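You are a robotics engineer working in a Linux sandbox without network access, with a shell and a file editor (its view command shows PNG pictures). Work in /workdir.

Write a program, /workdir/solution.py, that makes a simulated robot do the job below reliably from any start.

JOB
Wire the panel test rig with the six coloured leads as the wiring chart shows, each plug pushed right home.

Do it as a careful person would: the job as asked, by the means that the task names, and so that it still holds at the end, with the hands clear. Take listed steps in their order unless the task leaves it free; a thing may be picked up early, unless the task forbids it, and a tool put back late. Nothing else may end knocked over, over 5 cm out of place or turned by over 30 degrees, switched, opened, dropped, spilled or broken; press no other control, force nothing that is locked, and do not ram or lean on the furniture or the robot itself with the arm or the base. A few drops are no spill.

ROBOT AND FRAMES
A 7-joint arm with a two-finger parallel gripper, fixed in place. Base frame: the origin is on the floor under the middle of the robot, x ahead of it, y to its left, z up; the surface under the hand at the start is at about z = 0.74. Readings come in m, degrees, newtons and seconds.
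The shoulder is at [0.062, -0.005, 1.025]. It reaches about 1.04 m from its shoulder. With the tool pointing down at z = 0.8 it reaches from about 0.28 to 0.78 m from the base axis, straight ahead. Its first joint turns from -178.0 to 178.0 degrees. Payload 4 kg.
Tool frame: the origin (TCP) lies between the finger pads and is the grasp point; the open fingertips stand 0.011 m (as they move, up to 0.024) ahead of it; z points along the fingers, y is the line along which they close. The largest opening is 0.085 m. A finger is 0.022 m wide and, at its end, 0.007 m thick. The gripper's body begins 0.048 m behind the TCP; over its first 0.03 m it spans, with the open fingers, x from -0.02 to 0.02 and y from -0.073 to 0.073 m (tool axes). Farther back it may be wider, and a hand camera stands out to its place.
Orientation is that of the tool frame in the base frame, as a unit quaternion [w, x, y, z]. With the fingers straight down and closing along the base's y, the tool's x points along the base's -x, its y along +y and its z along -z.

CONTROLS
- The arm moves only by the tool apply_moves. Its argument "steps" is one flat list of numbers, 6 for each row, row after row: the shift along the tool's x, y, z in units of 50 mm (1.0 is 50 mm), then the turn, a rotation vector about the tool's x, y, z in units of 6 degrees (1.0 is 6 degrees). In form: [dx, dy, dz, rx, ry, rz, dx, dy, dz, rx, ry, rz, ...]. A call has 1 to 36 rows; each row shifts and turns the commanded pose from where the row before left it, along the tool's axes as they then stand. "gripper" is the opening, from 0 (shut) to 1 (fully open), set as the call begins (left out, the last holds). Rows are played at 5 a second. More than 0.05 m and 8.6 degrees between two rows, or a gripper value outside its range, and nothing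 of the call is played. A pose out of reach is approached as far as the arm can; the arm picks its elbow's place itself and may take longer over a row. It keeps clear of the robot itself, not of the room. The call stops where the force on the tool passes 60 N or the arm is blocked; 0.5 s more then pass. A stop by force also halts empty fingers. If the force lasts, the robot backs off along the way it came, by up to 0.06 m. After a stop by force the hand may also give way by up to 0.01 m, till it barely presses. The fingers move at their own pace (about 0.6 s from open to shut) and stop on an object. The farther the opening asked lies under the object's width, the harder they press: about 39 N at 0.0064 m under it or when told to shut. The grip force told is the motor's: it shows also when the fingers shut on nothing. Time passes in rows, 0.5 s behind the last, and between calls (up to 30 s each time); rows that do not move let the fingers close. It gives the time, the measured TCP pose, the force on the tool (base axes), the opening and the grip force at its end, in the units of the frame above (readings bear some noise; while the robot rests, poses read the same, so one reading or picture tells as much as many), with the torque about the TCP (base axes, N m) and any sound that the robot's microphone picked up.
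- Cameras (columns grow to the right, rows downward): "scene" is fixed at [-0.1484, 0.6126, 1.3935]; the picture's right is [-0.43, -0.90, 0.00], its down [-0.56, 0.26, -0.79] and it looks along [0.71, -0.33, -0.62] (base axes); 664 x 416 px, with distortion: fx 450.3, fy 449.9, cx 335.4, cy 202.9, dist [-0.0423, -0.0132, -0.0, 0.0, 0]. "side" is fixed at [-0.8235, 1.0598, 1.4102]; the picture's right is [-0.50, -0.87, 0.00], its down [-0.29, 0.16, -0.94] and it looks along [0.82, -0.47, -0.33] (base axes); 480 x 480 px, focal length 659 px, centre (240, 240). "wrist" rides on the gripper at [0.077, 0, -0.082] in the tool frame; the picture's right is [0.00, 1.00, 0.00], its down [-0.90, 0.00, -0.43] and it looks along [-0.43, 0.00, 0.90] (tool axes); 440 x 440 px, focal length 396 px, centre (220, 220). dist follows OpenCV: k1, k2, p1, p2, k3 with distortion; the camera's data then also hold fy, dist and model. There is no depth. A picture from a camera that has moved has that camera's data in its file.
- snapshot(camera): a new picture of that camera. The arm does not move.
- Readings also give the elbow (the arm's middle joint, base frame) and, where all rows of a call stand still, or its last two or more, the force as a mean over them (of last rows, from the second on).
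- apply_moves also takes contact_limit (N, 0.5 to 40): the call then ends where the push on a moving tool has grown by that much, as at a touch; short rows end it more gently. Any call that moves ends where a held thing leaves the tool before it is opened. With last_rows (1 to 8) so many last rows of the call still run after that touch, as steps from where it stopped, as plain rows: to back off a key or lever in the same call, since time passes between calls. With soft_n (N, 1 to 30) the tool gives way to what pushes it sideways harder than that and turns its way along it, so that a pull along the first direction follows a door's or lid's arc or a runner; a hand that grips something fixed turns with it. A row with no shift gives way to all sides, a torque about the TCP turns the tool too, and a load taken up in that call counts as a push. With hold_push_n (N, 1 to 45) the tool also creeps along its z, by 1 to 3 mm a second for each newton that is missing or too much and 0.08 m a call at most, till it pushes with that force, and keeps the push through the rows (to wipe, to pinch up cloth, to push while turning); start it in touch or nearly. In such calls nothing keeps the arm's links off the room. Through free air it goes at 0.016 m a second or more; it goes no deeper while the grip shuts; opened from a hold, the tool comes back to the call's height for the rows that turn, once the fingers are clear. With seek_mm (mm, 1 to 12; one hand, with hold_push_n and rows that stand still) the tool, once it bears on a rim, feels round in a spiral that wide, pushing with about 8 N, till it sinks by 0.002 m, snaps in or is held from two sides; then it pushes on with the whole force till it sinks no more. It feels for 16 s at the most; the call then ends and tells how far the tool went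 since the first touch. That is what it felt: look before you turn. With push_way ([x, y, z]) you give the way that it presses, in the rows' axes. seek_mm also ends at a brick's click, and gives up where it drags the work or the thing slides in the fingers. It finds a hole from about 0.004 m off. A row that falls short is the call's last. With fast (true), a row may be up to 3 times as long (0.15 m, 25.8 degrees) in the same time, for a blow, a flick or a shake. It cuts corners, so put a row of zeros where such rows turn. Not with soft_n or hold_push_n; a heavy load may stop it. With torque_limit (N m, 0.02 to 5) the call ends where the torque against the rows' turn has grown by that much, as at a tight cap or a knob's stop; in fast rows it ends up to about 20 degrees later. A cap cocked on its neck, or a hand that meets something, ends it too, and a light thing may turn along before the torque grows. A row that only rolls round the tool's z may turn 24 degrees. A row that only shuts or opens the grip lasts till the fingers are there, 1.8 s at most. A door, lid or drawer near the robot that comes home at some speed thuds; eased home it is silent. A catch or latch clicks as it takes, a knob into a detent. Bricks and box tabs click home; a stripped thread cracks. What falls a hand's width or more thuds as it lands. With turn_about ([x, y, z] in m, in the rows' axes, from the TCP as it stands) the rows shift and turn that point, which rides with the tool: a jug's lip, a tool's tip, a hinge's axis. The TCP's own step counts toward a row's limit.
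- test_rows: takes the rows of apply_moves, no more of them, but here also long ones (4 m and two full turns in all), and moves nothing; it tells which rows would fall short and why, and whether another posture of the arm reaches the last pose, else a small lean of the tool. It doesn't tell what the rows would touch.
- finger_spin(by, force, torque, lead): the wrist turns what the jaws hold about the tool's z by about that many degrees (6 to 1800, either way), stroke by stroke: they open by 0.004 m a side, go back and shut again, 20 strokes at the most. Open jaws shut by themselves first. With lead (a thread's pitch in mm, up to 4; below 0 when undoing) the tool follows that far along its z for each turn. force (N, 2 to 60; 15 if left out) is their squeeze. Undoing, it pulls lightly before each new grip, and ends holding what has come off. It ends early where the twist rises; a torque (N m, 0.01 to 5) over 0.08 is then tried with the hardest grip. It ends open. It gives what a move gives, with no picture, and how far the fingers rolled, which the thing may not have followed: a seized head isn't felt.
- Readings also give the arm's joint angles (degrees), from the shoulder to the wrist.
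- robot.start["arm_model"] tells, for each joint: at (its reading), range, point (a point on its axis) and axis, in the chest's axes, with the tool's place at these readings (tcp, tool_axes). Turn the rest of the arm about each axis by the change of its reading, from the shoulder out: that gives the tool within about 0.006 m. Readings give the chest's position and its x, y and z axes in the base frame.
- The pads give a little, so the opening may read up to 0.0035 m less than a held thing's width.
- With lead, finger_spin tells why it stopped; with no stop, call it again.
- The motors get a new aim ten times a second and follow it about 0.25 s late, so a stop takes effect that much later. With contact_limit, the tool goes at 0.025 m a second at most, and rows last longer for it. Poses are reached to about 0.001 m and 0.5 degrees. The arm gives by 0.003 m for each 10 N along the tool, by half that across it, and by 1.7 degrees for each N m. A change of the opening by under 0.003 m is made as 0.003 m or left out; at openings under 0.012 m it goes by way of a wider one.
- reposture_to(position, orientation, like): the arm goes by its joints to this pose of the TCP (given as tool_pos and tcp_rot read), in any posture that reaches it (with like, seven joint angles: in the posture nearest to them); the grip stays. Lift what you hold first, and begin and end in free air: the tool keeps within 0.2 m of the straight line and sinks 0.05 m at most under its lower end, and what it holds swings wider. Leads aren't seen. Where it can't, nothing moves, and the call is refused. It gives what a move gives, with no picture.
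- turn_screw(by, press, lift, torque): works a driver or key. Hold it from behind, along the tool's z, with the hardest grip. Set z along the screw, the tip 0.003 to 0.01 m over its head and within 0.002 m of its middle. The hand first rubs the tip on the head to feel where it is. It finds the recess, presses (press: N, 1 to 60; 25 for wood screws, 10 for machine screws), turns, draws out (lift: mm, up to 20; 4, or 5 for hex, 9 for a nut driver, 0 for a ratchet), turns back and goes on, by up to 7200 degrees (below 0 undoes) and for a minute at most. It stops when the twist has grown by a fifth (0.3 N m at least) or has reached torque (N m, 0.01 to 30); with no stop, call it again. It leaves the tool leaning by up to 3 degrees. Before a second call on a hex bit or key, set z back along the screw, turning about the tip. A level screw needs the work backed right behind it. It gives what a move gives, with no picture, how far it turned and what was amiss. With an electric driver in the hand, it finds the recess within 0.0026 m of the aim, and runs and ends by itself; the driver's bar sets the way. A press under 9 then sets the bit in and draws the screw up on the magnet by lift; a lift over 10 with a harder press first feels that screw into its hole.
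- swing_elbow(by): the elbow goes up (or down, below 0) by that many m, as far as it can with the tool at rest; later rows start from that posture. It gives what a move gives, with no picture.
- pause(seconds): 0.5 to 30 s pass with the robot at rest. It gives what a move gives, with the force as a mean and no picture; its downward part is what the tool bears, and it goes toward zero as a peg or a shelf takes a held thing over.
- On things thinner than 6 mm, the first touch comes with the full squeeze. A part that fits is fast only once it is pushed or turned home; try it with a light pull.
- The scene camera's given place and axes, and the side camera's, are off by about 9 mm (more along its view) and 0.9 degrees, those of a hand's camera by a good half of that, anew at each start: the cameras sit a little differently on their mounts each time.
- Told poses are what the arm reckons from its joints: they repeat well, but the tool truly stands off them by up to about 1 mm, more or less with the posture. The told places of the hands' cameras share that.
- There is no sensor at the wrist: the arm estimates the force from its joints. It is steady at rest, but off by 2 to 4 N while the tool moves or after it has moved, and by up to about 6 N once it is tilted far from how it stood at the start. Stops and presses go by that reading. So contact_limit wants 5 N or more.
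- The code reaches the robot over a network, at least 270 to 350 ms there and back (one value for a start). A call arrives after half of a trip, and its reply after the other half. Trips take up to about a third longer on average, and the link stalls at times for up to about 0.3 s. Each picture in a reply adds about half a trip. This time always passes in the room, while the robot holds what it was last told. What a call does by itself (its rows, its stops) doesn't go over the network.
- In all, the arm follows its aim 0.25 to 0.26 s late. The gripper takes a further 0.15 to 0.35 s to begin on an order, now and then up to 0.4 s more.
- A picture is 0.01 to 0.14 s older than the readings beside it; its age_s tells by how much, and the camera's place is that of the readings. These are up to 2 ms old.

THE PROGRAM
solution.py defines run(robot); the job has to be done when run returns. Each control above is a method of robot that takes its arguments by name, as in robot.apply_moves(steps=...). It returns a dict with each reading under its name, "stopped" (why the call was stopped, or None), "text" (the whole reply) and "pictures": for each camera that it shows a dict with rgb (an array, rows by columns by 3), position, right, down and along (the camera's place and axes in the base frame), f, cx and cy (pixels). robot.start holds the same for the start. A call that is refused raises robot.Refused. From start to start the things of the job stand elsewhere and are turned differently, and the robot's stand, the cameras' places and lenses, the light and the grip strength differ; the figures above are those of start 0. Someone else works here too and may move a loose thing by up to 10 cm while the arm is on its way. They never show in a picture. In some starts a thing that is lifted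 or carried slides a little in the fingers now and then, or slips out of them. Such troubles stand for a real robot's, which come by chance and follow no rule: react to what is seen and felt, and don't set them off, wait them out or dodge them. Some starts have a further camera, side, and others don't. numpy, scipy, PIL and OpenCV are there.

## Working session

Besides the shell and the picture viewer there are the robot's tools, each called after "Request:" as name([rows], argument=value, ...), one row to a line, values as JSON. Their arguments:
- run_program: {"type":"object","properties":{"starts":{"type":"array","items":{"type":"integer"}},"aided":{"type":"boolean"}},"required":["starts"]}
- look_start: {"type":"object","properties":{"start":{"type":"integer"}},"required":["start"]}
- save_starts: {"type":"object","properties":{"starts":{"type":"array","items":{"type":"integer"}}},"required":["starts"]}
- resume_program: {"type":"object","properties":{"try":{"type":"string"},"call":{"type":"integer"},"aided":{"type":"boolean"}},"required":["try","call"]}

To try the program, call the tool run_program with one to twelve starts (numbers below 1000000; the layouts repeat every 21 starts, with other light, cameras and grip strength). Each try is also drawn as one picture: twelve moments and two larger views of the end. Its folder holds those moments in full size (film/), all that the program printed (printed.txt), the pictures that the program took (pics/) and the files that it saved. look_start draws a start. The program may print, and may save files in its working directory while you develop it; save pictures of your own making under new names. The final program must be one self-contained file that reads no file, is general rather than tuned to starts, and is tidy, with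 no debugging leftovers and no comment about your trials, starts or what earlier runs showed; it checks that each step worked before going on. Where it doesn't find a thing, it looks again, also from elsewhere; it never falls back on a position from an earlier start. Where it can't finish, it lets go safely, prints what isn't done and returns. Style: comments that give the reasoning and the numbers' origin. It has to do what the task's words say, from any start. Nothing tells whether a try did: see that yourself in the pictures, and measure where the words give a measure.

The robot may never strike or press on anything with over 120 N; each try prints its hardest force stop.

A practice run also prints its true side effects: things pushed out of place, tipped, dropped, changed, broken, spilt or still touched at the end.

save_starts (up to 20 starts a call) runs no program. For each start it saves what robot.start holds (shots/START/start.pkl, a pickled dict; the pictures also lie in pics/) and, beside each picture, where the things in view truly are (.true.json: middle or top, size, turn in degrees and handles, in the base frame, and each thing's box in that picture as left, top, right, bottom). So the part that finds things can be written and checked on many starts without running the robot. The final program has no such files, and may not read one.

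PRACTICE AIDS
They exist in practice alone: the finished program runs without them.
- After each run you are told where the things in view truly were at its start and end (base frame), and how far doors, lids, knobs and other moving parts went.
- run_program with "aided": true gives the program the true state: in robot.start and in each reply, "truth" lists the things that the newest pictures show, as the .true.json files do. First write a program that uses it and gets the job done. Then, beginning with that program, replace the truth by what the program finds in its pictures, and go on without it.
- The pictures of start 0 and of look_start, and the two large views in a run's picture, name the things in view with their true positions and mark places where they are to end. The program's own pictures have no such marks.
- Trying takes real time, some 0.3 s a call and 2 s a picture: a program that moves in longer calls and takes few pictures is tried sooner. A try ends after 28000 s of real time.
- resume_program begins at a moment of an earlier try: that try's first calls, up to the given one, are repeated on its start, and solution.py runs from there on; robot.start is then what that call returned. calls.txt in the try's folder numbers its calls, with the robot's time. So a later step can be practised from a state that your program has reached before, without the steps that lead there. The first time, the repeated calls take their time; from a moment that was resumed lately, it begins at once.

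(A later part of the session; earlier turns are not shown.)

Request:
run_program(starts=[27,2,4,1,3,5])

```text
start 27: the program ran to its end; ended at 921 s after 506 calls; force stops 0; side effects: none; picture: runs/017_start27/film.png
truly, at the start (base frame, m): red test lead middle [0.399, 0.241, 0.743]; red plug middle [0.453, 0.356, 0.746], turned -40.0 degrees; red plug middle [0.504, 0.313, 0.746], turned -40.0 degrees; black test lead middle [0.244, 0.294, 0.743]; black plug middle [0.321, 0.395, 0.746], turned -53.0 degrees; black plug middle [0.361, 0.342, 0.746], turned -53.0 degrees; blue test lead middle [0.487, 0.151, 0.743]; blue plug middle [0.523, 0.272, 0.746], turned -31.0 degrees; blue plug middle [0.579, 0.238, 0.746], turned -31.0 degrees; yellow test lead middle [0.547, -0.013, 0.743]; yellow plug middle [0.621, 0.089, 0.746], turned -51.0 degrees; yellow plug middle [0.663, 0.038, 0.746], turned -51.0 degrees; white test lead middle [0.685, -0.052, 0.743]; white plug middle [0.751, 0.057, 0.746], turned -46.0 degrees; white plug middle [0.796, 0.009, 0.746], turned -46.0 degrees; green test lead middle [0.55, 0.098, 0.743]
truly, at the end (base frame, m): red test lead middle [0.408, 0.328, 0.762]; red plug middle [0.431, 0.469, 0.782], turned -45.0 degrees; red plug middle [0.528, 0.372, 0.782], turned -45.0 degrees; black test lead middle [0.42, 0.314, 0.762]; black plug middle [0.462, 0.438, 0.782], turned -45.0 degrees; black plug middle [0.556, 0.344, 0.782], turned -45.0 degrees; blue test lead middle [0.592, 0.16, 0.76]; blue plug middle [0.584, 0.316, 0.782], turned -45.0 degrees; blue plug middle [0.752, 0.148, 0.782], turned -45.0 degrees; yellow test lead middle [0.591, 0.173, 0.768]; yellow plug middle [0.721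, 0.179, 0.782], turned -45.0 degrees; yellow plug middle [0.613, 0.287, 0.782], turned -45.0 degrees; white test lead middle [0.671, 0.091, 0.765]; white plug middle [0.641, 0.259, 0.782], turned -45.0 degrees; white plug middle [0.837, 0.063, 0.782], turned -45.0 degrees; green test lead middle [0.583, 0.122, 0.755]
-64, -14] 
   [ 865.0 #154] plug_in/push/press p[337.1 -25.1  63.2] F[ 0.8 -4.1 -2.8] w12.0 q[-13, 71, -72, 77, -108, -63, -15] 
   [ 867.3 #154] plug_in/push/grip p[337.1 -25.1  63.2] F[ 0.1  0.6 -1.7] w18.4 q[-13, 71, -72, 77, -108, -63, -15] 
   [ 868.5 #154] rise/go p[336.5 -23.5 101.7] F[-0.6  0.6 -0.6] w18.4 q[-13, 68, -74, 76, -111, -65, -13] 
   [ 869.7 #154] gap/go p[336.2 -25.6 101.3] F[-1.8 -0.8 -0.4] w18.4 q[-13, 68, -74, 76, -111, -65, -14] 
gap 7 -1.02 0.72
   [ 871.3 #155] rise/go p[336.7 -26.1 120.9] F[-1.3  0.4 -1.7] w18.4 q[-14, 67, -75, 75, -112, -66, -13] 
   [ 874.2 #155] survey/go p[ 630.5 -253.2  239.5] F[ 0.2  1.1 -1.6] w85.1 q[-39, 65, -83, 45, -120, -91, 36] 
   [ 876.3 #156] survey/go p[ 493.1 -192.4  273.3] F[0.5 0.2 0.2] w85.1 q[-24, 58, -79, 51, -121, -101, 17] 
   [ 878.7 #157] survey/go p[ 357.7 -253.8  240.6] F[-0.1  0.2 -0.3] w85.1 q[-49, 51, -94, 100, -126, -72, -5] 
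   [ 881.6 #158] survey/go p[ 222.3 -191.7  272.1] F[-0.8  0.7  0.3] w85.1 q[-19, 44, -84, 87, -135, -87, -20] 
   [ 884.5 #159] survey/go p[  85.  -253.5  241.9] F[-0.6  0.7 -2.1] w85.1 q[-28, 31, -98, 119, -135, -58, -44] 
   [ 887.0 #160] survey/go p[ -51.6 -192.3  272.4] F[ 0.2 -0.6 -0.5] w85.1 q[17, 37, -75, 89, -143, -81, -50] 
   [ 889.5 #161] survey/go p[  31.1 -144.7  141.8] F[-0.9 -1.1 -0.3] w85.1 q[-1, 45, -73, 117, -112, -43, -42] 
   [ 892.1 #162] survey/go p[ 118.7 -146.8  139.6] F[-1.5  1.8 -1.9] w85.1 q[1, 36, -60, 117, -111, -42, -78] 
   [ 895.8 #163] survey/go p[ 330.3 -146.5  141.1] F[-0.7 -1.3 -1.5] w85.1 q[-35, 66, -86, 97, -114, -63, 5] 
   [ 898.4 #164] survey/go p[ 418.4 -146.7  140.6] F[-1.3  0.6 -1.8] w85.1 q[-35, 59, -75, 94, -110, -57, -31] 
   [ 901.5 #165] survey/go p[ 630.  -145.4  139.4] F[-0.3  0.6 -2.7] w85.1 q[-25, 78, -88, 27, -114, -89, 61] 
   [ 905.3 #166] survey/go p[ 657.  -316.2  298.1] F[-0.9 -0.2 -0.1] w85.1 q[-24, 63, -76, 13, -110, -112, 30] 
   [ 908.3 #167] survey/go p[ 430.  -325.2  298.7] F[ 0.5 -0.6  0. ] w85.1 q[-48, 52, -96, 81, -126, -99, 6] 
   [ 912.0 #168] survey/go p[ 149.7 -323.6  299.8] F[ 0.4 -0.6 -1. ] w85.1 q[-41, 33, -106, 107, -147, -83, -27] 
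   [ 914.8 #169] survey/go p[-107.7 -316.8  299.8] F[ 0.3 -0.1  1.7] w85.1 q[15, 24, -85, 101, -154, -78, -35] 
found 0 of 1 []
   [ 919.9 #170] stand_clear/go p[ 286.8 -201.1  299. ] F[-0.9  0.5  0.5] w85.1 q[-23, 42, -80, 80, -138, -90, -7] 
SEATED 11
Not done: socket 11 from the left lacks its green plug.
real time 1126 cpu 56
.
.
.
.
.
.
.
.
.
.
.
.

start 2: the program ran to its end; ended at 837 s after 482 calls; force stops 0; side effects: none; picture: runs/017_start2/film.png
truly, at the start (base frame, m): red test lead middle [0.354, -0.167, 0.744]; red plug middle [0.48, -0.133, 0.746], turned -88.0 degrees; red plug middle [0.473, -0.199, 0.746], turned -94.0 degrees; black test lead middle [0.361, 0.109, 0.743]; black plug middle [0.483, 0.075, 0.746], turned -121.0 degrees; black plug middle [0.449, 0.018, 0.746], turned -121.0 degrees; blue test lead middle [0.316, -0.191, 0.744]; blue plug middle [0.44, -0.168, 0.746], turned -89.0 degrees; blue plug middle [0.437, -0.232, 0.746], turned -93.0 degrees; yellow test lead middle [0.349, -0.419, 0.743]; yellow plug middle [0.474, -0.4, 0.746], turned -97.0 degrees; yellow plug middle [0.467, -0.465, 0.746], turned -97.0 degrees; white test lead middle [0.321, -0.619, 0.743]; white plug middle [0.412, -0.532, 0.746], turned -61.0 degrees; white plug middle [0.444, -0.59, 0.746], turned -61.0 degrees; green test lead middle [0.367, -0.247, 0.744]
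truly, at the end (base frame, m): red test lead middle [0.435, -0.079, 0.761]; red plug middle [0.536, 0.027, 0.782], turned -90.0 degrees; red plug middle [0.537, -0.11, 0.782], turned -90.0 degrees; black test lead middle [0.436, -0.073, 0.764]; black plug middle [0.537, -0.15, 0.782], turned -90.0 degrees; black plug middle [0.536, -0.017, 0.782], turned -90.0 degrees; blue test lead middle [0.452, -0.273, 0.768]; blue plug middle [0.537, -0.19, 0.782], turned -90.0 degrees; blue plug middle [0.537, -0.427, 0.782], turned -90.0 degrees; yellow test lead middle [0.441, -0.293, 0.764]; yellow plug middle [0.537, -0.383, 0.782], turned -90.0 degrees; yellow plug middle [0.537, -0.23, 0.782], turned -90.0 degrees; white test lead middle [0.451, -0.408, 0.772]; white plug middle [0.537, -0.547, 0.782], turned -91.0 degrees; white plug middle [0.537, -0.27, 0.782], turned -90.0 degrees; green test lead middle [0.425, -0.402, 0.759]
  41.3]
   [ 799.3 #148] plug_in/push/press p[297.4 -24.4  64.4] F[ -1.5 -14.2  -0.4] w11.5 q[-73, 70, -78, 97, -103, -64, -21] ['heard: snap']
snap 16
   [ 801.2 #148] plug_in/push/press p[297.4 -24.1  64.5] F[ -1.6 -17.4  -0.5] w11.5 q[-72, 70, -78, 96, -104, -64, -21] 
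   [ 803.0 #148] plug_in/push/press p[297.4 -24.4  64. ] F[-0.7 -2.1 -3.4] w11.5 q[-73, 70, -77, 97, -103, -63, -21] 
   [ 805.4 #148] plug_in/push/grip p[297.4 -24.4  64. ] F[-1.4  2.5 -1.8] w18.3 q[-73, 70, -77, 97, -104, -63, -21] 
   [ 806.6 #148] rise/go p[295.6 -21.5 102.5] F[-0.1  1.4 -1.7] w18.9 q[-73, 66, -80, 96, -108, -65, -20] 
   [ 807.8 #148] gap/go p[298.  -25.2 102.1] F[-2.2  2.4 -1.9] w18.9 q[-75, 66, -80, 98, -106, -63, -20] 
gap 6 0.11 0.89
inspect
   [ 810.9 #149] gap/go p[ -0.5 -26.1 102.8] F[-0.7  2.5 -1.4] w18.9 q[-41, 57, -77, 115, -100, -60, -71] 
gap 0 -0.33 0.84
   [ 812.8 #150] gap/go p[ 44.4 -25.5 101.3] F[-1.5  2.  -3.7] w18.9 q[-48, 58, -78, 115, -100, -59, -65] 
gap 1 -0.65 0.94
   [ 815.0 #151] gap/go p[137.2 -24.6 101.8] F[-4.   2.6 -1.6] w18.9 q[-60, 60, -79, 112, -102, -60, -49] 
gap 2 -0.57 0.85
   [ 816.7 #152] gap/go p[177.5 -24.6 101.4] F[-2.1  2.1 -0.4] w18.9 q[-65, 62, -80, 109, -103, -60, -42] 
gap 3 -0.43 0.93
   [ 818.3 #153] gap/go p[217.2 -25.5 101.6] F[-1.7  2.8 -1.3] w18.9 q[-69, 63, -80, 106, -104, -61, -35] 
gap 4 -0.37 0.79
   [ 820.1 #154] gap/go p[257.  -24.2 102.4] F[-2.9  2.3 -0.6] w18.9 q[-72, 65, -81, 102, -105, -62, -27] 
gap 5 -0.03 0.82
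   [ 822.0 #155] gap/go p[297.1 -25.5 101.2] F[-2.   1.5 -0.6] w18.9 q[-75, 67, -81, 98, -106, -63, -20] 
gap 6 -0.01 0.88
   [ 823.7 #156] gap/go p[337.  -25.3 101.8] F[-1.8  1.  -0.9] w18.9 q[-77, 68, -80, 93, -108, -65, -13] 
gap 7 -0.45 0.75
   [ 825.6 #157] gap/go p[409.7 -24.6 101.5] F[-0.9  2.1 -1. ] w18.9 q[-78, 71, -81, 82, -109, -69, 0] 
gap 8 -0.14 0.82
   [ 827.7 #158] gap/go p[454.1 -24.9 102. ] F[-1.3  3.6 -1.3] w18.9 q[-78, 73, -81, 74, -110, -71, 7] 
gap 9 -0.4 0.78
   [ 829.6 #159] gap/go p[530.  -24.8 101.5] F[-2.3  2.6 -1.7] w18.9 q[-76, 76, -82, 57, -111, -76, 20] 
gap 10 -0.47 0.77
   [ 831.5 #160] gap/go p[573.3 -24.6 101.8] F[-1.1  2.6 -1.1] w18.9 q[-73, 78, -82, 45, -111, -79, 29] 
gap 11 0.23 0.85
   [ 833.1 #161] rise/go p[573.6 -25.4 120.2] F[-1.3  1.9 -1.5] w18.3 q[-73, 76, -82, 44, -112, -80, 30] 
   [ 836.1 #161] stand_clear/go p[ 287.8 -207.1  297. ] F[-2.2  1.9 -2.3] w85.3 q[-94, 45, -99, 95, -135, -92, -5] 
SEATED 12
real time 1048 cpu 50
.
.
.
.
.
.
.
.
.
.
.
.

start 4: the program ran to its end; ended at 893 s after 503 calls; force stops 0; side effects: none; picture: runs/017_start4/film.png
truly, at the start (base frame, m): red test lead middle [0.357, 0.279, 0.743]; red plug middle [0.397, 0.399, 0.746], turned -34.0 degrees; red plug middle [0.452, 0.362, 0.746], turned -34.0 degrees; black test lead middle [0.195, 0.345, 0.743]; black plug middle [0.288, 0.431, 0.746], turned -62.0 degrees; black plug middle [0.319, 0.373, 0.746], turned -62.0 degrees; blue test lead middle [0.399, 0.176, 0.743]; blue plug middle [0.471, 0.281, 0.746], turned -49.0 degrees; blue plug middle [0.514, 0.231, 0.746], turned -49.0 degrees; yellow test lead middle [0.602, 0.034, 0.744]; yellow plug middle [0.64, 0.156, 0.746], turned -32.0 degrees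; yellow plug middle [0.693, 0.12, 0.746], turned -33.0 degrees; white test lead middle [0.602, -0.03, 0.744]; white plug middle [0.714, 0.029, 0.746], turned -72.0 degrees; white plug middle [0.728, -0.03, 0.746], turned -78.0 degrees; green test lead middle [0.511, 0.12, 0.743]
truly, at the end (base frame, m): red test lead middle [0.362, 0.371, 0.761]; red plug middle [0.396, 0.505, 0.782], turned -45.0 degrees; red plug middle [0.492, 0.408, 0.782], turned -45.0 degrees; black test lead middle [0.392, 0.341, 0.763]; black plug middle [0.427, 0.473, 0.782], turned -45.0 degrees; black plug middle [0.521, 0.379, 0.782], turned -45.0 degrees; blue test lead middle [0.558, 0.207, 0.759]; blue plug middle [0.549, 0.351, 0.782], turned -45.0 degrees; blue plug middle [0.717, 0.184, 0.782], turned -45.0 degrees; yellow test lead middle [0.582, 0.191, 0.761]; yellow plug middle [0.685, 0.215, 0.782], turned -45.0 degrees; yellow plug middle [0.577, 0.323, 0.782], turned -45.0 degrees; white test lead middle [0.63, 0.144, 0.765]; white plug middle [0.801, 0.099, 0.782], turned -45.0 degrees; white plug middle [0.606, 0.295, 0.782], turned -45.0 degrees; green test lead middle [0.623, 0.12, 0.76]
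 -71, 88, -105, -58, -30] 
   [ 851.6 #155] plug_in/push/press p[296.3 -25.   63.2] F[ -2.1 -18.7   0. ] w12.1 q[-8, 69, -71, 86, -106, -60, -29] ['heard: snap']
snap 20
   [ 853.5 #155] plug_in/push/press p[296.3 -25.   63.3] F[ -2.1 -18.2  -1.5] w12.1 q[-8, 69, -71, 86, -106, -60, -29] 
   [ 855.3 #155] plug_in/push/press p[296.2 -25.6  63. ] F[-0.6 -5.  -3.5] w12.1 q[-8, 68, -71, 87, -105, -58, -31] 
   [ 857.6 #155] plug_in/push/grip p[296.2 -25.6  63. ] F[-0.4 -0.4 -1.4] w18.9 q[-8, 68, -71, 87, -105, -58, -31] 
   [ 858.9 #155] rise/go p[296.7 -24.4 102.4] F[-1.6  0.9 -1.8] w18.9 q[-9, 65, -73, 87, -108, -60, -29] 
   [ 860.1 #155] gap/go p[296.2 -24.9 101.2] F[-1.   0.3 -2.1] w18.9 q[-8, 65, -72, 85, -109, -62, -28] 
gap 6 -0.33 0.83
inspect
   [ 863.5 #156] gap/go p[  0.6 -26.2 101.5] F[ 0.5  0.5 -1.7] w18.9 q[24, 60, -68, 89, -106, -63, -63] 
gap 0 -0.62 0.83
   [ 865.6 #157] gap/go p[ 44.3 -25.3 102. ] F[-0.8  0.9 -2.5] w18.9 q[18, 61, -69, 91, -105, -62, -59] 
gap 1 -0.78 0.92
   [ 867.8 #158] gap/go p[136.9 -25.1 101.8] F[-0.8  0.2 -2.3] w18.9 q[7, 61, -70, 92, -106, -61, -49] 
gap 2 -0.8 0.84
   [ 869.9 #159] gap/go p[177.2 -24.2 101.5] F[ 0.2  1.9 -1.5] w18.9 q[2, 62, -71, 91, -107, -61, -44] 
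gap 3 -1.02 0.91
   [ 871.9 #160] gap/go p[216.8 -25.7 101.8] F[-0.8  0.5 -0.6] w18.9 q[-1, 63, -72, 90, -107, -61, -39] 
gap 4 -0.67 0.77
   [ 873.9 #161] gap/go p[257.3 -24.9 102.8] F[-1.3  0.1 -2. ] w18.9 q[-5, 64, -72, 88, -108, -61, -33] 
gap 5 -0.39 0.81
   [ 876.0 #162] gap/go p[297.2 -24.9 101.3] F[-1.1  0.4 -2.1] w18.9 q[-8, 65, -72, 85, -109, -62, -27] 
gap 6 -0.2 0.83
   [ 878.6 #163] gap/go p[335.5 -24.6 102.9] F[-0.9  0.1 -2.2] w18.9 q[-11, 66, -73, 82, -109, -63, -21] 
gap 7 -0.51 0.74
   [ 880.8 #164] gap/go p[410.9 -25.5 101.3] F[-1.   0.3 -2.4] w18.9 q[-15, 69, -74, 73, -111, -66, -9] 
gap 8 -0.22 0.8
   [ 882.9 #165] gap/go p[453.7 -24.5 101.6] F[-1.6 -0.1 -2.1] w18.9 q[-16, 71, -74, 67, -112, -68, -2] 
gap 9 -1.02 0.79
   [ 884.9 #166] gap/go p[529.7 -24.7 102.7] F[-1.8  0.5 -2.4] w18.9 q[-16, 74, -75, 53, -114, -72, 10] 
gap 10 -0.97 0.78
   [ 887.0 #167] gap/go p[573.7 -25.3 101.6] F[-1.3  0.8 -0.6] w18.9 q[-14, 76, -75, 43, -115, -75, 19] 
gap 11 -0.26 0.8
   [ 888.6 #168] rise/go p[574.  -25.6 120. ] F[ 0.2  0.2 -1.9] w18.9 q[-14, 74, -75, 41, -115, -77, 20] 
   [ 892.2 #168] stand_clear/go p[ 287.  -207.4  295.1] F[-0.6 -0.  -0.9] w85.2 q[-23, 44, -88, 86, -135, -90, -18] 
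SEATED 12
real time 1093 cpu 54
.
.
.
.
.
.
.
.
.
.
.
.

start 1: the program ran to its end; ended at 924 s after 530 calls; force stops 0; side effects: none; picture: runs/017_start1/film.png
truly, at the start (base frame, m): red test lead middle [0.283, 0.289, 0.742]; red plug middle [0.37, 0.407, 0.746], turned -50.0 degrees; red plug middle [0.4, 0.301, 0.746], turned -55.0 degrees; black test lead middle [0.197, 0.528, 0.743]; black plug middle [0.277, 0.627, 0.746], turned -54.0 degrees; black plug middle [0.315, 0.573, 0.746], turned -54.0 degrees; blue test lead middle [0.392, 0.315, 0.743]; blue plug middle [0.451, 0.422, 0.746], turned -49.0 degrees; blue plug middle [0.505, 0.381, 0.746], turned -46.0 degrees; yellow test lead middle [0.48, 0.133, 0.743]; yellow plug middle [0.511, 0.256, 0.746], turned -30.0 degrees; yellow plug middle [0.568, 0.224, 0.746], turned -30.0 degrees; white test lead middle [0.63, 0.061, 0.743]; white plug middle [0.671, 0.181, 0.746], turned -34.0 degrees; white plug middle [0.726, 0.144, 0.746], turned -34.0 degrees; green test lead middle [0.518, 0.209, 0.744]
truly, at the end (base frame, m): red test lead middle [0.335, 0.495, 0.765]; red plug middle [0.457, 0.514, 0.782], turned -45.0 degrees; red plug middle [0.36, 0.611, 0.782], turned -45.0 degrees; black test lead middle [0.355, 0.449, 0.761]; black plug middle [0.391, 0.579, 0.782], turned -45.0 degrees; black plug middle [0.485, 0.485, 0.782], turned -45.0 degrees; blue test lead middle [0.521, 0.301, 0.763]; blue plug middle [0.514, 0.457, 0.782], turned -45.0 degrees; blue plug middle [0.681, 0.29, 0.782], turned -45.0 degrees; yellow test lead middle [0.519, 0.29, 0.759]; yellow plug middle [0.542, 0.429, 0.782], turned -45.0 degrees; yellow plug middle [0.65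, 0.321, 0.782], turned -45.0 degrees; white test lead middle [0.595, 0.24, 0.768]; white plug middle [0.57, 0.4, 0.782], turned -45.0 degrees; white plug middle [0.766, 0.205, 0.782], turned -45.0 degrees; green test lead middle [0.589, 0.225, 0.76]
w7.6 q[15, 55, -39, 82, -135, -45, -23] 
   [ 886.4 #161] secure/push/press p[296.9 -44.5  57.6] F[ -0.9 -19.8   4.4] w7.6 q[16, 56, -40, 77, -136, -51, -21] ['heard: snap']
snap 20
   [ 888.2 #161] secure/push/press p[296.7 -44.   58.3] F[ -0.6 -19.3   3.9] w7.6 q[17, 57, -40, 76, -137, -53, -20] 
   [ 890.0 #161] secure/push/press p[296.5 -44.4  59.5] F[-1.4 -5.9 -0.3] w7.6 q[17, 57, -40, 76, -137, -53, -20] 
   [ 892.4 #161] secure/push/grip p[296.5 -44.4  59.5] F[-1.  -0.6  0.4] w18.7 q[17, 57, -40, 76, -137, -53, -20] 
   [ 893.8 #161] rise/go p[297.4 -42.8 101.3] F[-0.8 -0.4  0.6] w18.7 q[16, 54, -43, 74, -139, -57, -19] 
   [ 894.9 #161] gap/go p[297.3 -24.6 102. ] F[-0.6 -1.4  1.6] w18.7 q[15, 52, -42, 79, -136, -47, -22] 
gap 6 -0.6 0.84
inspect
   [ 898.1 #162] gap/go p[ -1.6 -25.  101.2] F[-1.1 -1.   1.6] w18.7 q[49, 55, -37, 70, -133, -54, -49] 
gap 0 -0.81 0.84
   [ 900.0 #163] gap/go p[ 44.7 -25.3 102.1] F[-0.7 -0.8  1.3] w18.7 q[44, 53, -37, 74, -133, -52, -47] 
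gap 1 -0.67 0.94
   [ 902.1 #164] gap/go p[137.4 -25.  102.1] F[-2.5 -0.8  0.4] w18.7 q[33, 51, -38, 79, -134, -48, -39] 
gap 2 -0.62 0.85
   [ 903.7 #165] gap/go p[176.5 -25.8 101.6] F[-2.1 -0.9  0.5] w18.7 q[28, 51, -39, 80, -135, -47, -36] 
gap 3 -0.62 0.92
   [ 905.6 #166] gap/go p[217.2 -24.7 101.8] F[-1.4 -1.   0.7] w18.7 q[24, 51, -40, 81, -135, -47, -31] 
gap 4 -0.57 0.8
   [ 907.2 #167] gap/go p[257.3 -25.4 102.2] F[-1.7  0.1  1.4] w18.7 q[19, 51, -41, 80, -135, -47, -27] 
gap 5 -0.93 0.83
   [ 908.9 #168] gap/go p[297.3 -25.  102.1] F[-0.6 -0.2  0.8] w18.7 q[15, 52, -42, 79, -135, -47, -22] 
gap 6 -0.53 0.84
   [ 910.5 #169] gap/go p[336.4 -25.7 101.3] F[-0.1 -0.8  0.8] w18.7 q[11, 53, -43, 78, -136, -48, -18] 
gap 7 -0.51 0.78
   [ 913.1 #170] gap/go p[409.1 -25.3 102.6] F[-0.8 -0.7  2. ] w18.7 q[4, 56, -45, 73, -136, -51, -9] 
gap 8 -0.54 0.83
   [ 915.0 #171] gap/go p[454.2 -25.6 102. ] F[-0.1 -0.7  0.8] w18.7 q[1, 58, -46, 68, -137, -53, -3] 
gap 9 -0.73 0.81
   [ 916.9 #172] gap/go p[530.2 -25.1 101.7] F[-1.2 -0.9 -0.1] w18.7 q[-2, 62, -48, 58, -138, -59, 7] 
gap 10 -0.81 0.79
   [ 918.7 #173] gap/go p[574.4 -25.2 102.4] F[ 0.6 -0.4  0.6] w18.7 q[-4, 65, -49, 51, -138, -63, 13] 
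gap 11 -0.02 0.83
   [ 920.9 #174] rise/go p[574.5 -25.1 119.7] F[-1.2 -0.9  0. ] w18.7 q[-4, 64, -49, 49, -138, -65, 13] 
   [ 923.9 #174] stand_clear/go p[ 285.2 -206.1  296.3] F[-1.4 -0.1  0.2] w85.2 q[2, 29, -56, 82, -154, -80, -14] 
SEATED 12
real time 1200 cpu 53
.
.
.
.
.
.
.
.
.
.
.
.

start 3: the program ran to its end; ended at 866 s after 476 calls; force stops 0; side effects: none; picture: runs/017_start3/film.png
truly, at the start (base frame, m): red test lead middle [0.305, 0.339, 0.743]; red plug middle [0.375, 0.444, 0.746], turned -49.0 degrees; red plug middle [0.419, 0.395, 0.746], turned -49.0 degrees; black test lead middle [0.198, 0.378, 0.743]; black plug middle [0.263, 0.487, 0.746], turned -46.0 degrees; black plug middle [0.309, 0.439, 0.746], turned -46.0 degrees; blue test lead middle [0.401, 0.221, 0.743]; blue plug middle [0.43, 0.345, 0.746], turned -28.0 degrees; blue plug middle [0.488, 0.314, 0.746], turned -27.0 degrees; yellow test lead middle [0.56, 0.097, 0.743]; yellow plug middle [0.636, 0.199, 0.746], turned -52.0 degrees; yellow plug middle [0.677, 0.147, 0.746], turned -52.0 degrees; white test lead middle [0.497, -0.011, 0.742]; white plug middle [0.55, 0.104, 0.746], turned -40.0 degrees; white plug middle [0.6, 0.062, 0.746], turned -40.0 degrees; green test lead middle [0.443, 0.197, 0.744]
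truly, at the end (base frame, m): red test lead middle [0.328, 0.406, 0.761]; red plug middle [0.36, 0.54, 0.782], turned -45.0 degrees; red plug middle [0.457, 0.443, 0.782], turned -45.0 degrees; black test lead middle [0.356, 0.377, 0.763]; black plug middle [0.391, 0.509, 0.782], turned -45.0 degrees; black plug middle [0.485, 0.415, 0.782], turned -45.0 degrees; blue test lead middle [0.524, 0.234, 0.785]; blue plug middle [0.681, 0.219, 0.782], turned -46.0 degrees; blue plug middle [0.514, 0.386, 0.782], turned -45.0 degrees; yellow test lead middle [0.525, 0.217, 0.77]; yellow plug middle [0.542, 0.358, 0.782], turned -45.0 degrees; yellow plug middle [0.65, 0.25, 0.782], turned -45.0 degrees; white test lead middle [0.601, 0.163, 0.763]; white plug middle [0.57, 0.33, 0.782], turned -45.0 degrees; white plug middle [0.766, 0.134, 0.782], turned -45.0 degrees; green test lead middle [0.594, 0.168, 0.769]
 q[36, 51, -40, 92, -122, -42, -58] 
depth [43.9 -4.4 39.9]
   [ 825.7 #142] plug_in/push/press p[ 44.3 -25.6  63.2] F[  1.1 -15.2   1.1] w12.1 q[35, 52, -41, 89, -124, -44, -56] ['heard: snap']
snap 16
   [ 827.6 #142] plug_in/push/press p[ 44.2 -25.5  63.2] F[  1.8 -17.9   2.1] w12.1 q[35, 52, -41, 89, -124, -44, -55] 
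   [ 829.5 #142] plug_in/push/press p[ 44.3 -25.8  63.1] F[ 0.5 -3.3 -1.6] w12.1 q[36, 51, -40, 90, -123, -42, -57] 
   [ 831.6 #142] plug_in/push/grip p[ 44.5 -23.8  64.9] F[ 0.3  0.  -0.1] w18.7 q[36, 51, -40, 91, -122, -42, -57] 
   [ 832.9 #142] rise/go p[ 44.9 -23.6  99.6] F[1.1 1.1 0.8] w18.7 q[34, 48, -43, 89, -126, -46, -54] 
   [ 834.2 #142] gap/go p[ 43.7 -25.3 102. ] F[1.2 1.2 0.6] w18.7 q[34, 49, -43, 89, -126, -47, -53] 
gap 1 -0.53 0.89
inspect
   [ 836.3 #143] gap/go p[  0.1 -25.8 101.9] F[0.6 1.2 0.3] w18.7 q[40, 49, -42, 86, -127, -49, -57] 
gap 0 -0.79 0.77
   [ 839.1 #144] gap/go p[ 44.1 -24.5 101.8] F[-0.1  1.8  1.2] w18.7 q[34, 49, -43, 89, -127, -47, -53] 
gap 1 -0.46 0.91
   [ 841.4 #145] gap/go p[137.1 -25.8 100.9] F[0.9 0.2 1.4] w18.7 q[22, 48, -45, 92, -127, -44, -44] 
gap 2 -0.87 0.8
   [ 843.3 #146] gap/go p[176.7 -25.3 101.8] F[-0.1  2.2  1.1] w18.7 q[17, 48, -46, 92, -127, -44, -39] 
gap 3 -0.78 0.88
   [ 845.3 #147] gap/go p[217.4 -24.9 102.5] F[-0.1  2.1  0.6] w18.7 q[12, 49, -47, 92, -128, -44, -34] 
gap 4 -0.32 0.74
   [ 847.2 #148] gap/go p[256.7 -25.4 101.4] F[0.5 2.1 0.7] w18.7 q[7, 50, -48, 91, -128, -44, -29] 
gap 5 0.01 0.77
   [ 849.2 #149] gap/go p[296.4 -25.  102. ] F[0.1 1.1 1.3] w18.7 q[3, 51, -49, 89, -129, -45, -24] 
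gap 6 0.09 0.86
   [ 851.4 #150] gap/go p[337.1 -25.3 101.5] F[0.1 0.5 0.4] w18.7 q[0, 53, -50, 86, -130, -47, -18] 
gap 7 -0.68 0.68
   [ 853.6 #151] gap/go p[410.3 -25.7 101.6] F[1.5 1.1 0.1] w18.7 q[-6, 56, -52, 80, -131, -50, -8] 
gap 8 -0.3 0.76
   [ 855.6 #152] gap/go p[453.6 -24.9 102.4] F[-0.   2.3  1.1] w18.7 q[-9, 58, -53, 74, -132, -53, -2] 
gap 9 -0.64 0.72
   [ 857.7 #153] gap/go p[530.4 -24.8 101.5] F[ 0.6  2.4 -0.5] w18.7 q[-12, 63, -54, 63, -133, -59, 9] 
gap 10 -1.03 0.71
   [ 859.9 #154] gap/go p[573.7 -25.7 102. ] F[-0.7  2.5 -0.3] w18.7 q[-13, 66, -55, 55, -133, -63, 15] 
gap 11 0.21 0.83
   [ 861.5 #155] rise/go p[573.2 -25.2 120.1] F[ 1.4  2.  -0.6] w18.7 q[-13, 65, -56, 54, -134, -65, 16] 
   [ 865.1 #155] stand_clear/go p[ 286.2 -205.   296.2] F[2.2 1.8 0.7] w85.0 q[-14, 28, -67, 89, -153, -79, -10] 
SEATED 12
real time 1104 cpu 49
.
.
.
.
.
.
.
.
.
.
.
.

start 5: the program ran to its end; ended at 923 s after 516 calls; force stops 0; side effects: none; picture: runs/017_start5/film.png
truly, at the start (base frame, m): red test lead middle [0.362, 0.264, 0.743]; red plug middle [0.44, 0.364, 0.746], turned -53.0 degrees; red plug middle [0.48, 0.311, 0.746], turned -53.0 degrees; black test lead middle [0.296, 0.335, 0.743]; black plug middle [0.323, 0.459, 0.746], turned -27.0 degrees; black plug middle [0.381, 0.429, 0.746], turned -27.0 degrees; blue test lead middle [0.469, 0.119, 0.743]; blue plug middle [0.491, 0.244, 0.746], turned -25.0 degrees; blue plug middle [0.551, 0.216, 0.746], turned -28.0 degrees; yellow test lead middle [0.597, 0.029, 0.743]; yellow plug middle [0.688, 0.117, 0.746], turned -61.0 degrees; yellow plug middle [0.72, 0.059, 0.746], turned -61.0 degrees; white test lead middle [0.653, -0.105, 0.743]; white plug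 middle [0.724, 0.001, 0.746], turned -49.0 degrees; white plug middle [0.767, -0.049, 0.746], turned -49.0 degrees; green test lead middle [0.527, 0.116, 0.744]
truly, at the end (base frame, m): red test lead middle [0.401, 0.333, 0.761]; red plug middle [0.431, 0.469, 0.782], turned -45.0 degrees; red plug middle [0.528, 0.372, 0.782], turned -45.0 degrees; black test lead middle [0.427, 0.306, 0.763]; black plug middle [0.462, 0.438, 0.782], turned -44.0 degrees; black plug middle [0.556, 0.344, 0.782], turned -45.0 degrees; blue test lead middle [0.592, 0.16, 0.762]; blue plug middle [0.584, 0.316, 0.782], turned -45.0 degrees; blue plug middle [0.752, 0.148, 0.782], turned -46.0 degrees; yellow test lead middle [0.61, 0.141, 0.774]; yellow plug middle [0.721, 0.179, 0.782], turned -45.0 degrees; yellow plug middle [0.613, 0.287, 0.782], turned -44.0 degrees; white test lead middle [0.676, 0.097, 0.777]; white plug middle [0.837, 0.063, 0.782], turned -46.0 degrees; white plug middle [0.641, 0.259, 0.782], turned -44.0 degrees; green test lead middle [0.649, 0.104, 0.766]
 69, -69, 81, -109, -61, -18] 
   [ 885.3 #159] plug_in/push/press p[297.  -23.4  64.6] F[  1.  -20.2  -1. ] w12.0 q[-9, 69, -69, 79, -109, -62, -18] ['heard: snap']
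snap 20
   [ 887.1 #159] plug_in/push/press p[297.1 -23.4  64.6] F[  0.8 -18.2  -1.1] w12.0 q[-9, 69, -69, 79, -109, -62, -18] 
   [ 888.9 #159] plug_in/push/press p[297.1 -23.7  64.4] F[ 1.4 -4.5 -2.4] w12.0 q[-10, 69, -69, 81, -109, -60, -19] 
   [ 891.3 #159] plug_in/push/grip p[296.9 -23.7  64.4] F[ 2.   0.  -0.7] w18.9 q[-10, 68, -69, 81, -109, -60, -19] 
   [ 892.6 #159] rise/go p[296.8 -22.2 102.3] F[ 2.1  0.5 -2.6] w18.9 q[-10, 66, -71, 79, -112, -63, -17] 
   [ 893.9 #159] gap/go p[296.7 -25.  101. ] F[ 1.9  1.2 -0.1] w18.9 q[-11, 65, -71, 81, -112, -62, -19] 
gap 6 -0.04 0.85
inspect
   [ 897.0 #160] gap/go p[ -0.8 -26.2 102.7] F[1.3 1.1 0.1] w18.9 q[18, 59, -66, 91, -108, -60, -58] 
gap 0 -0.65 0.79
   [ 898.9 #161] gap/go p[ 44.8 -24.9 102.1] F[ 1.1  1.4 -1.5] w18.9 q[12, 59, -67, 92, -108, -59, -53] 
gap 1 -0.53 0.89
   [ 901.0 #162] gap/go p[137.3 -25.1 101.5] F[ 0.8 -0.1 -0.1] w18.9 q[2, 60, -68, 91, -109, -58, -42] 
gap 2 -0.98 0.83
   [ 902.8 #163] gap/go p[177.  -24.6 101.3] F[-0.   0.8 -0.6] w18.9 q[-1, 62, -70, 89, -109, -59, -36] 
gap 3 -0.85 0.89
   [ 904.5 #164] gap/go p[217.2 -25.4 102. ] F[ 0.2  0.5 -0.6] w18.9 q[-5, 63, -70, 87, -110, -60, -30] 
gap 4 -0.57 0.76
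   [ 906.2 #165] gap/go p[256.8 -25.  101.9] F[ 0.4  1.3 -0.5] w18.9 q[-8, 64, -70, 84, -111, -60, -24] 
gap 5 -0.91 0.8
   [ 908.1 #166] gap/go p[297.3 -25.2 102. ] F[ 0.4  0.6 -2.2] w18.9 q[-11, 66, -71, 80, -112, -62, -19] 
gap 6 -0.35 0.85
   [ 909.8 #167] gap/go p[336.2 -25.3 101.1] F[ 0.3 -0.3 -0.9] w18.9 q[-13, 67, -71, 76, -113, -63, -12] 
gap 7 -0.34 0.7
   [ 911.8 #168] gap/go p[410.  -24.4 101.4] F[-1.   1.8 -0.8] w18.9 q[-15, 70, -72, 66, -115, -67, 0] 
gap 8 -1.09 0.81
   [ 913.6 #169] gap/go p[454.3 -25.  101.9] F[1.5 0.4 0.7] w18.9 q[-16, 72, -72, 58, -116, -69, 7] 
gap 9 -0.96 0.77
   [ 915.6 #170] gap/go p[529.8 -24.7 101.5] F[ 0.8  1.8 -1.3] w18.9 q[-14, 76, -73, 40, -117, -75, 21] 
gap 10 -0.78 0.75
   [ 917.6 #171] gap/go p[573.8 -26.7 100.9] F[-0.4  0.6 -1.3] w18.9 q[-13, 78, -74, 30, -118, -76, 30] 
gap 11 -1.06 0.77
   [ 919.2 #172] rise/go p[573.6 -25.6 120.9] F[ 1.9  1.1 -2.1] w18.9 q[-12, 77, -75, 28, -118, -79, 31] 
   [ 922.2 #172] stand_clear/go p[ 288.4 -208.3  297.8] F[2.6 0.4 0.7] w85.2 q[-26, 44, -84, 82, -135, -91, -9] 
SEATED 12
real time 1135 cpu 54
.
.
.
.
.
.
.
.
.
.
.
.
```

```bash
cd /workdir && cat > dev/cv.sh <<'E'
#!/bin/bash
f=/workdir/runs/$1/trace.txt; [ -f $f ] || f=/workdir/runs/$1/printed.txt
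grep -v '^   \[' $f | grep -v ^options | grep -v '^\.$' | awk '{printf "%s | ",$0}' | sed 's/found/\nfound/g; s/inspect/\ninspect/g' | sed 's/  */ /g'; echo
E
chmod +x dev/cv.sh; dev/cv.sh 017_start27; dev/cv.sh 017_start1
```

```text
found 12 of 12 [] | === take red [161. -59.] 95 -> 2 | close 1.0 0.68 [-1. -0.1 -0. ] -0.2 | clutter 0 True 0 | close 1.0 0.64 [-0.2 0.2 -0. ] 0.3 | held 0.83 [ 2.6 0.3 -1.5] -1.7 -9.8 | depth [136.6 -9.2 39.9] | snap 20 | gap 2 -0.75 0.79 | 
found 11 of 11 [] | === take blue [201. -74.] 104 -> 4 | close 1.0 0.73 [-1.3 -0.2 0. ] -0.1 | clutter 0 True 0 | close 1.0 0.69 [-0.2 0.1 -0. ] 0.4 | held 0.81 [-0.1 0.1 -0.5] 1.7 -8.2 | depth [217.1 -10.9 40.5] | snap 20 | gap 4 -0.76 0.78 | 
found 10 of 10 [] | === take black [ 41. -139.] 84 -> 3 | close 1.0 0.78 [-0.5 -0.4 -0. ] -1.5 | clutter 0 True 0 | close 1.0 0.8 [ 0. -0. -0.1] -0.0 | held 0.84 [ 3.1 0.3 -1.9] 0.2 -10.4 | depth [177. -8. 40.5] | snap 16 | gap 3 -0.91 0.9 | 
found 9 of 9 [] | === take black [ -40. -136.] 143 -> 1 | close 1.0 0.78 [-1. -0.3 -0. ] -0.8 | clutter 0 True 0 | close 1.0 0.79 [ 0.1 -0. -0.2] -0.1 | held 0.84 [-0.8 0.4 -1. ] 3.2 -6.9 | depth [43.8 -9.4 40.6] | snap 20 | gap 1 -0.34 0.91 | 
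found 8 of 8 [] | === take yellow [ 404. -133.] 84 -> 8 | close 1.0 0.88 [-1.5 0.1 0. ] 0.1 | clutter 0 True 0 | close 1.0 0.77 [-0.5 -0.1 0. ] -0.0 | go back 0.0 | 
found 8 of 8 [] | === take yellow [ 417. -133.] 79 -> 8 | close 1.0 0.87 [-0.7 0.3 0. ] 0.9 | clutter 0 True 0 | close 1.0 0.77 [-0.4 0.4 0. ] 0.1 | held 0.74 [-0.8 0.6 -0.5] 2.4 -6.7 | depth [409.4 -10.2 41. ] | snap 20 | gap 8 -0.27 0.78 | 
found 7 of 7 [] | === take green [308. -56.] 93 -> 7 | close 1.0 0.64 [-1.6 0.2 -0. ] -0.2 | clutter 0 True 0 | close 1.0 0.59 [ 0.5 0.2 -0. ] 0.4 | go back 0.0 | 
found 7 of 7 [] | === take blue [267. -57.] 103 -> 9 | close 1.0 0.73 [-1.8 0. -0. ] -0.0 | clutter 0 True 0 | close 1.0 0.68 [-0.1 0.1 -0. ] 0.2 | held 0.81 [-0.1 0.5 -0.6] 2.3 -7.7 | depth [454. -11.6 40.4] | snap 20 | gap 9 -0.22 0.76 | 
found 6 of 6 [] | === take red [ 94. -66.] 90 -> 0 | close 1.0 0.7 [-0.3 0. -0. ] 0.4 | clutter 0 True 0 | close 1.0 0.65 [-0.5 0. -0.1] 0.1 | held 0.82 [ 0.1 0.6 -0.7] 2.0 -7.6 | depth [-0.4 -8.5 40.6] | snap 20 | gap 0 -0.39 0.79 | 
found 5 of 5 [] | === take yellow [ 485. -139.] 56 -> 5 | close 1.0 0.88 [-1.5 -0. 0. ] 0.5 | clutter 0 True 0 | close 1.0 0.78 [-0.1 0.1 0. ] -0.1 | held 0.79 [ 0.4 0.4 -0.5] 1.3 -7.7 | depth [256.6 -8.6 40.8] | snap 20 | gap 5 -0.16 0.78 | 
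found 4 of 4 [] | === take white [583. -65.] 90 -> 11 | close 1.0 0.95 [-2.1 -0.3 0. ] -1.2 | clutter 0 True 0 | close 1.0 0.89 [ 0.1 -0.2 0.1] 0.0 | held 0.71 [ 0.9 0.5 -0.3] 1.7 -8.6 | depth [573.8 -9.9 40.9] | snap 20 | gap 11 -0.07 0.8 | 
found 3 of 3 [0.9] | === take green [308. -60.] 93 -> 7 | close 0.88 0.56 [-0.2 0.1 -0. ] 0.3 | clutter 498 True 1 | spots 45 39 13 | dig out green length 146 [ 314. -207.] 91 | cord width 0.0032 | set down [ 281. -252.] 120 | 
found 3 of 3 [] | === take green [ 389. -124.] 56 -> 7 | close 0.97 0.65 [ 0.7 0.3 -0. ] 0.8 | clutter 458 True 0 | spots 47 41 12 | dig out green length 106 [ 327. -209.] 49 | cord width 0.0032 | set down [ 469. -231.] 90 | 
found 3 of 3 [] | === take white [516. -65.] 87 -> 6 | close 1.0 0.96 [-0.5 0.1 0. ] 1.0 | clutter 0 True 0 | close 1.0 0.89 [0. 0.2 0.1] 0.2 | held 0.67 [ 0.4 0.3 -0.9] 1.8 -8.8 | depth [296.9 -5.9 40.9] | snap 20 | gap 6 0.29 0.87 | 
found 2 of 2 [0.87] | === take green [ 347. -245.] -164 -> 7 | close 0.99 0.68 [-1.1 0.4 -0. ] 0.1 | clutter 0 True 0 | close 0.95 0.68 [ 0. 0. -0.1] -0.0 | held 0.77 [ 1.2 0.2 -1.7] 0.8 -9.2 | depth [336.9 -6.9 41. ] | snap 16 | gap 7 -1.02 0.72 | 
found 0 of 1 [] | SEATED 11 | Not done: socket 11 from the left lacks its green plug. | real time 1126 cpu 56 | | 

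found 12 of 12 [] | === take white [586. -70.] 101 -> 11 | close 1.0 0.95 [-2.4 -0.3 0. ] -0.7 | clutter 0 True 0 | close 1.0 0.89 [-0.5 0.1 -0. ] 0.1 | held 0.59 [ 1.5 0.1 -1.4] 5.9 -9.6 | held 0.59 [ 1.9 0.1 -1.7] 6.5 -10.1 | held 0.58 [ 1.9 -0.2 -1.9] 6.2 -10.1 | depth [574. -10.7 40.5] | snap 20 | gap 11 -0.29 0.8 | 
found 11 of 11 [] | === take blue [198. -68.] 87 -> 4 | close 1.0 0.77 [-1.9 -0. -0. ] -0.9 | clutter 0 True 0 | close 1.0 0.74 [-0.3 -0.1 -0.1] -0.2 | held 0.8 [ 2.1 -0.4 -1.2] -0.6 -10.6 | depth [216.7 -9.6 41.1] | snap 20 | gap 4 -1.07 0.81 | 
found 10 of 10 [] | === take green [408. -47.] 100 -> 10 | close 1.0 0.67 [-1.6 0.6 -0. ] -0.2 | clutter 0 True 0 | close 1.0 0.62 [-0.5 -0.5 -0.1] -0.2 | held 0.82 [ 2.3 -0.3 -1.5] -0.6 -10.3 | depth [530. -7.8 40.8] | snap 20 | gap 10 -0.45 0.79 | 
found 9 of 9 [] | === take yellow [ 417. -126.] 106 -> 8 | close 1.0 0.89 [-0.7 0.7 -0. ] 0.3 | clutter 0 True 0 | close 1.0 0.76 [-0.2 0.2 -0.1] 0.0 | held 0.81 [ 0.8 0.1 -0.1] 0.2 -8.5 | depth [409.6 -10.9 40.6] | snap 20 | gap 8 -1.07 0.82 | 
found 8 of 8 [] | === take green [342. -55.] 106 -> 7 | close 1.0 0.61 [-2.2 0.8 -0.1] 1.9 | clutter 0 True 0 | close 0.99 0.52 [-0.8 -0.1 -0.1] 1.1 | held 0.77 [ 4.1 -0.3 -2.8] 6.0 -11.9 | depth [336.6 -7.2 40.4] | snap 20 | gap 7 -0.79 0.79 | 
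found 7 of 7 [] | === take red [ 152. -136.] 85 -> 2 | close 1.0 0.74 [-1.6 0.5 -0. ] 1.0 | clutter 0 True 0 | close 1.0 0.7 [-0.6 -0.4 -0.1] -0.2 | held 0.84 [ 0.7 -0.1 -0.7] 1.0 -8.1 | depth [136.2 -10.8 41.1] | snap 20 | gap 2 -0.58 0.85 | 
found 6 of 6 [] | === take blue [263. -57.] 110 -> 9 | close 1.0 0.77 [-1.1 0.4 -0. ] 0.7 | clutter 0 True 0 | close 1.0 0.75 [-0.4 -0. -0.1] 0.0 | held 0.8 [ 0.6 0.1 -1.1] 0.7 -8.8 | depth [453.4 -7. 40.5] | snap 16 | gap 9 -0.72 0.8 | 
found 5 of 5 [0.83] | === take black [ -4. -58.] 80 -> 3 | close 1.0 0.85 [-0.9 0.1 -0. ] 0.8 | clutter 0 True 0 | close 1.0 0.82 [-0.2 -0.1 -0.2] -0.1 | held 0.89 [ 2.5 0. -1.3] -0.8 -10.5 | depth [176.8 -9.2 40.5] | snap 20 | gap 3 -0.86 0.92 | 
found 4 of 4 [0.84] | === take black [-84. -53.] 133 -> 1 | close 1.0 0.83 [-1.3 0.5 -0.1] 0.6 | clutter 0 True 0 | close 1.0 0.83 [-0.4 -0.1 -0.2] -0.0 | held 0.87 [ 1. 0.5 -1. ] 1.4 -9.5 | depth [43.7 -7.9 41.2] | snap 20 | gap 1 -0.74 0.94 | 
found 3 of 3 [0.84] | === take red [ 339. -160.] 16 -> 0 | close 0.95 0.76 [ 0.4 -1.2 0. ] -1.2 | clutter 312 True 0 | spots 96 46 8 | dig out red length 82 [ 260. -182.] 19 | cord width 0.0024 | set down [ 210. -237.] 90 | 
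found 3 of 3 [0.81] | === take red [ 220. -154.] 90 -> 0 | close 1.0 0.75 [-0.6 -0. -0. ] 0.8 | clutter 0 True 0 | close 1.0 0.72 [-0.8 -0.1 -0.1] -0.1 | held 0.86 [ 1. 0.1 -0.2] 0.4 -8.5 | depth [-0.1 -7.6 40.5] | snap 20 | gap 0 -1.11 0.84 | 
found 2 of 2 [0.81] | === take yellow [ 364. -139.] 91 -> 5 | close 0.83 0.79 [-1.3 0.3 -0. ] 1.4 | clutter 800 True 0 | spots 96 46 6 | dig out yellow length 70 [ 373. -210.] 112 | cord width 0.0032 | set down [ 204. -210.] 90 | 
found 2 of 2 [] | === take yellow [ 203. -138.] 87 -> 5 | close 1.0 0.86 [-0.7 0.2 -0. ] -0.7 | clutter 0 True 0 | close 1.0 0.72 [-0.7 -0.3 -0. ] -0.0 | held 0.83 [0.6 0.4 0. ] 0.1 -8.3 | depth [256.7 -10.6 40.7] | snap 20 | gap 5 -0.73 0.83 | 
found 1 of 1 [] | === take white [521. -83.] 93 -> 6 | close 0.91 0.75 [-2.1 0.4 0. ] 0.5 | clutter 524 True 0 | spots 97 46 6 | dig out white length 70 [ 526. -155.] 101 | cord width 0.0032 | set down [ 530. -255.] 90 | 
found 1 of 1 [] | === take white [ 519. -182.] 94 -> 6 | close 1.0 0.91 [-0.1 0.4 -0.1] -0.6 | clutter 0 True 0 | close 1.0 0.67 [-0.8 0.3 -0. ] -0.9 | held 0.65 [ 0.4 0. -0.5] 0.3 -7.7 | depth [297.2 -15.3 41.8] | depth [296.7 -8.8 42.2] | gap 6 6.79 0.91 | shove width 0.0076 | snap 20 | gap 6 -0.6 0.84 | 
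inspect | gap 0 -0.81 0.84 | gap 1 -0.67 0.94 | gap 2 -0.62 0.85 | gap 3 -0.62 0.92 | gap 4 -0.57 0.8 | gap 5 -0.93 0.83 | gap 6 -0.53 0.84 | gap 7 -0.51 0.78 | gap 8 -0.54 0.83 | gap 9 -0.73 0.81 | gap 10 -0.81 0.79 | gap 11 -0.02 0.83 | SEATED 12 | real time 1200 cpu 53 | | 
```

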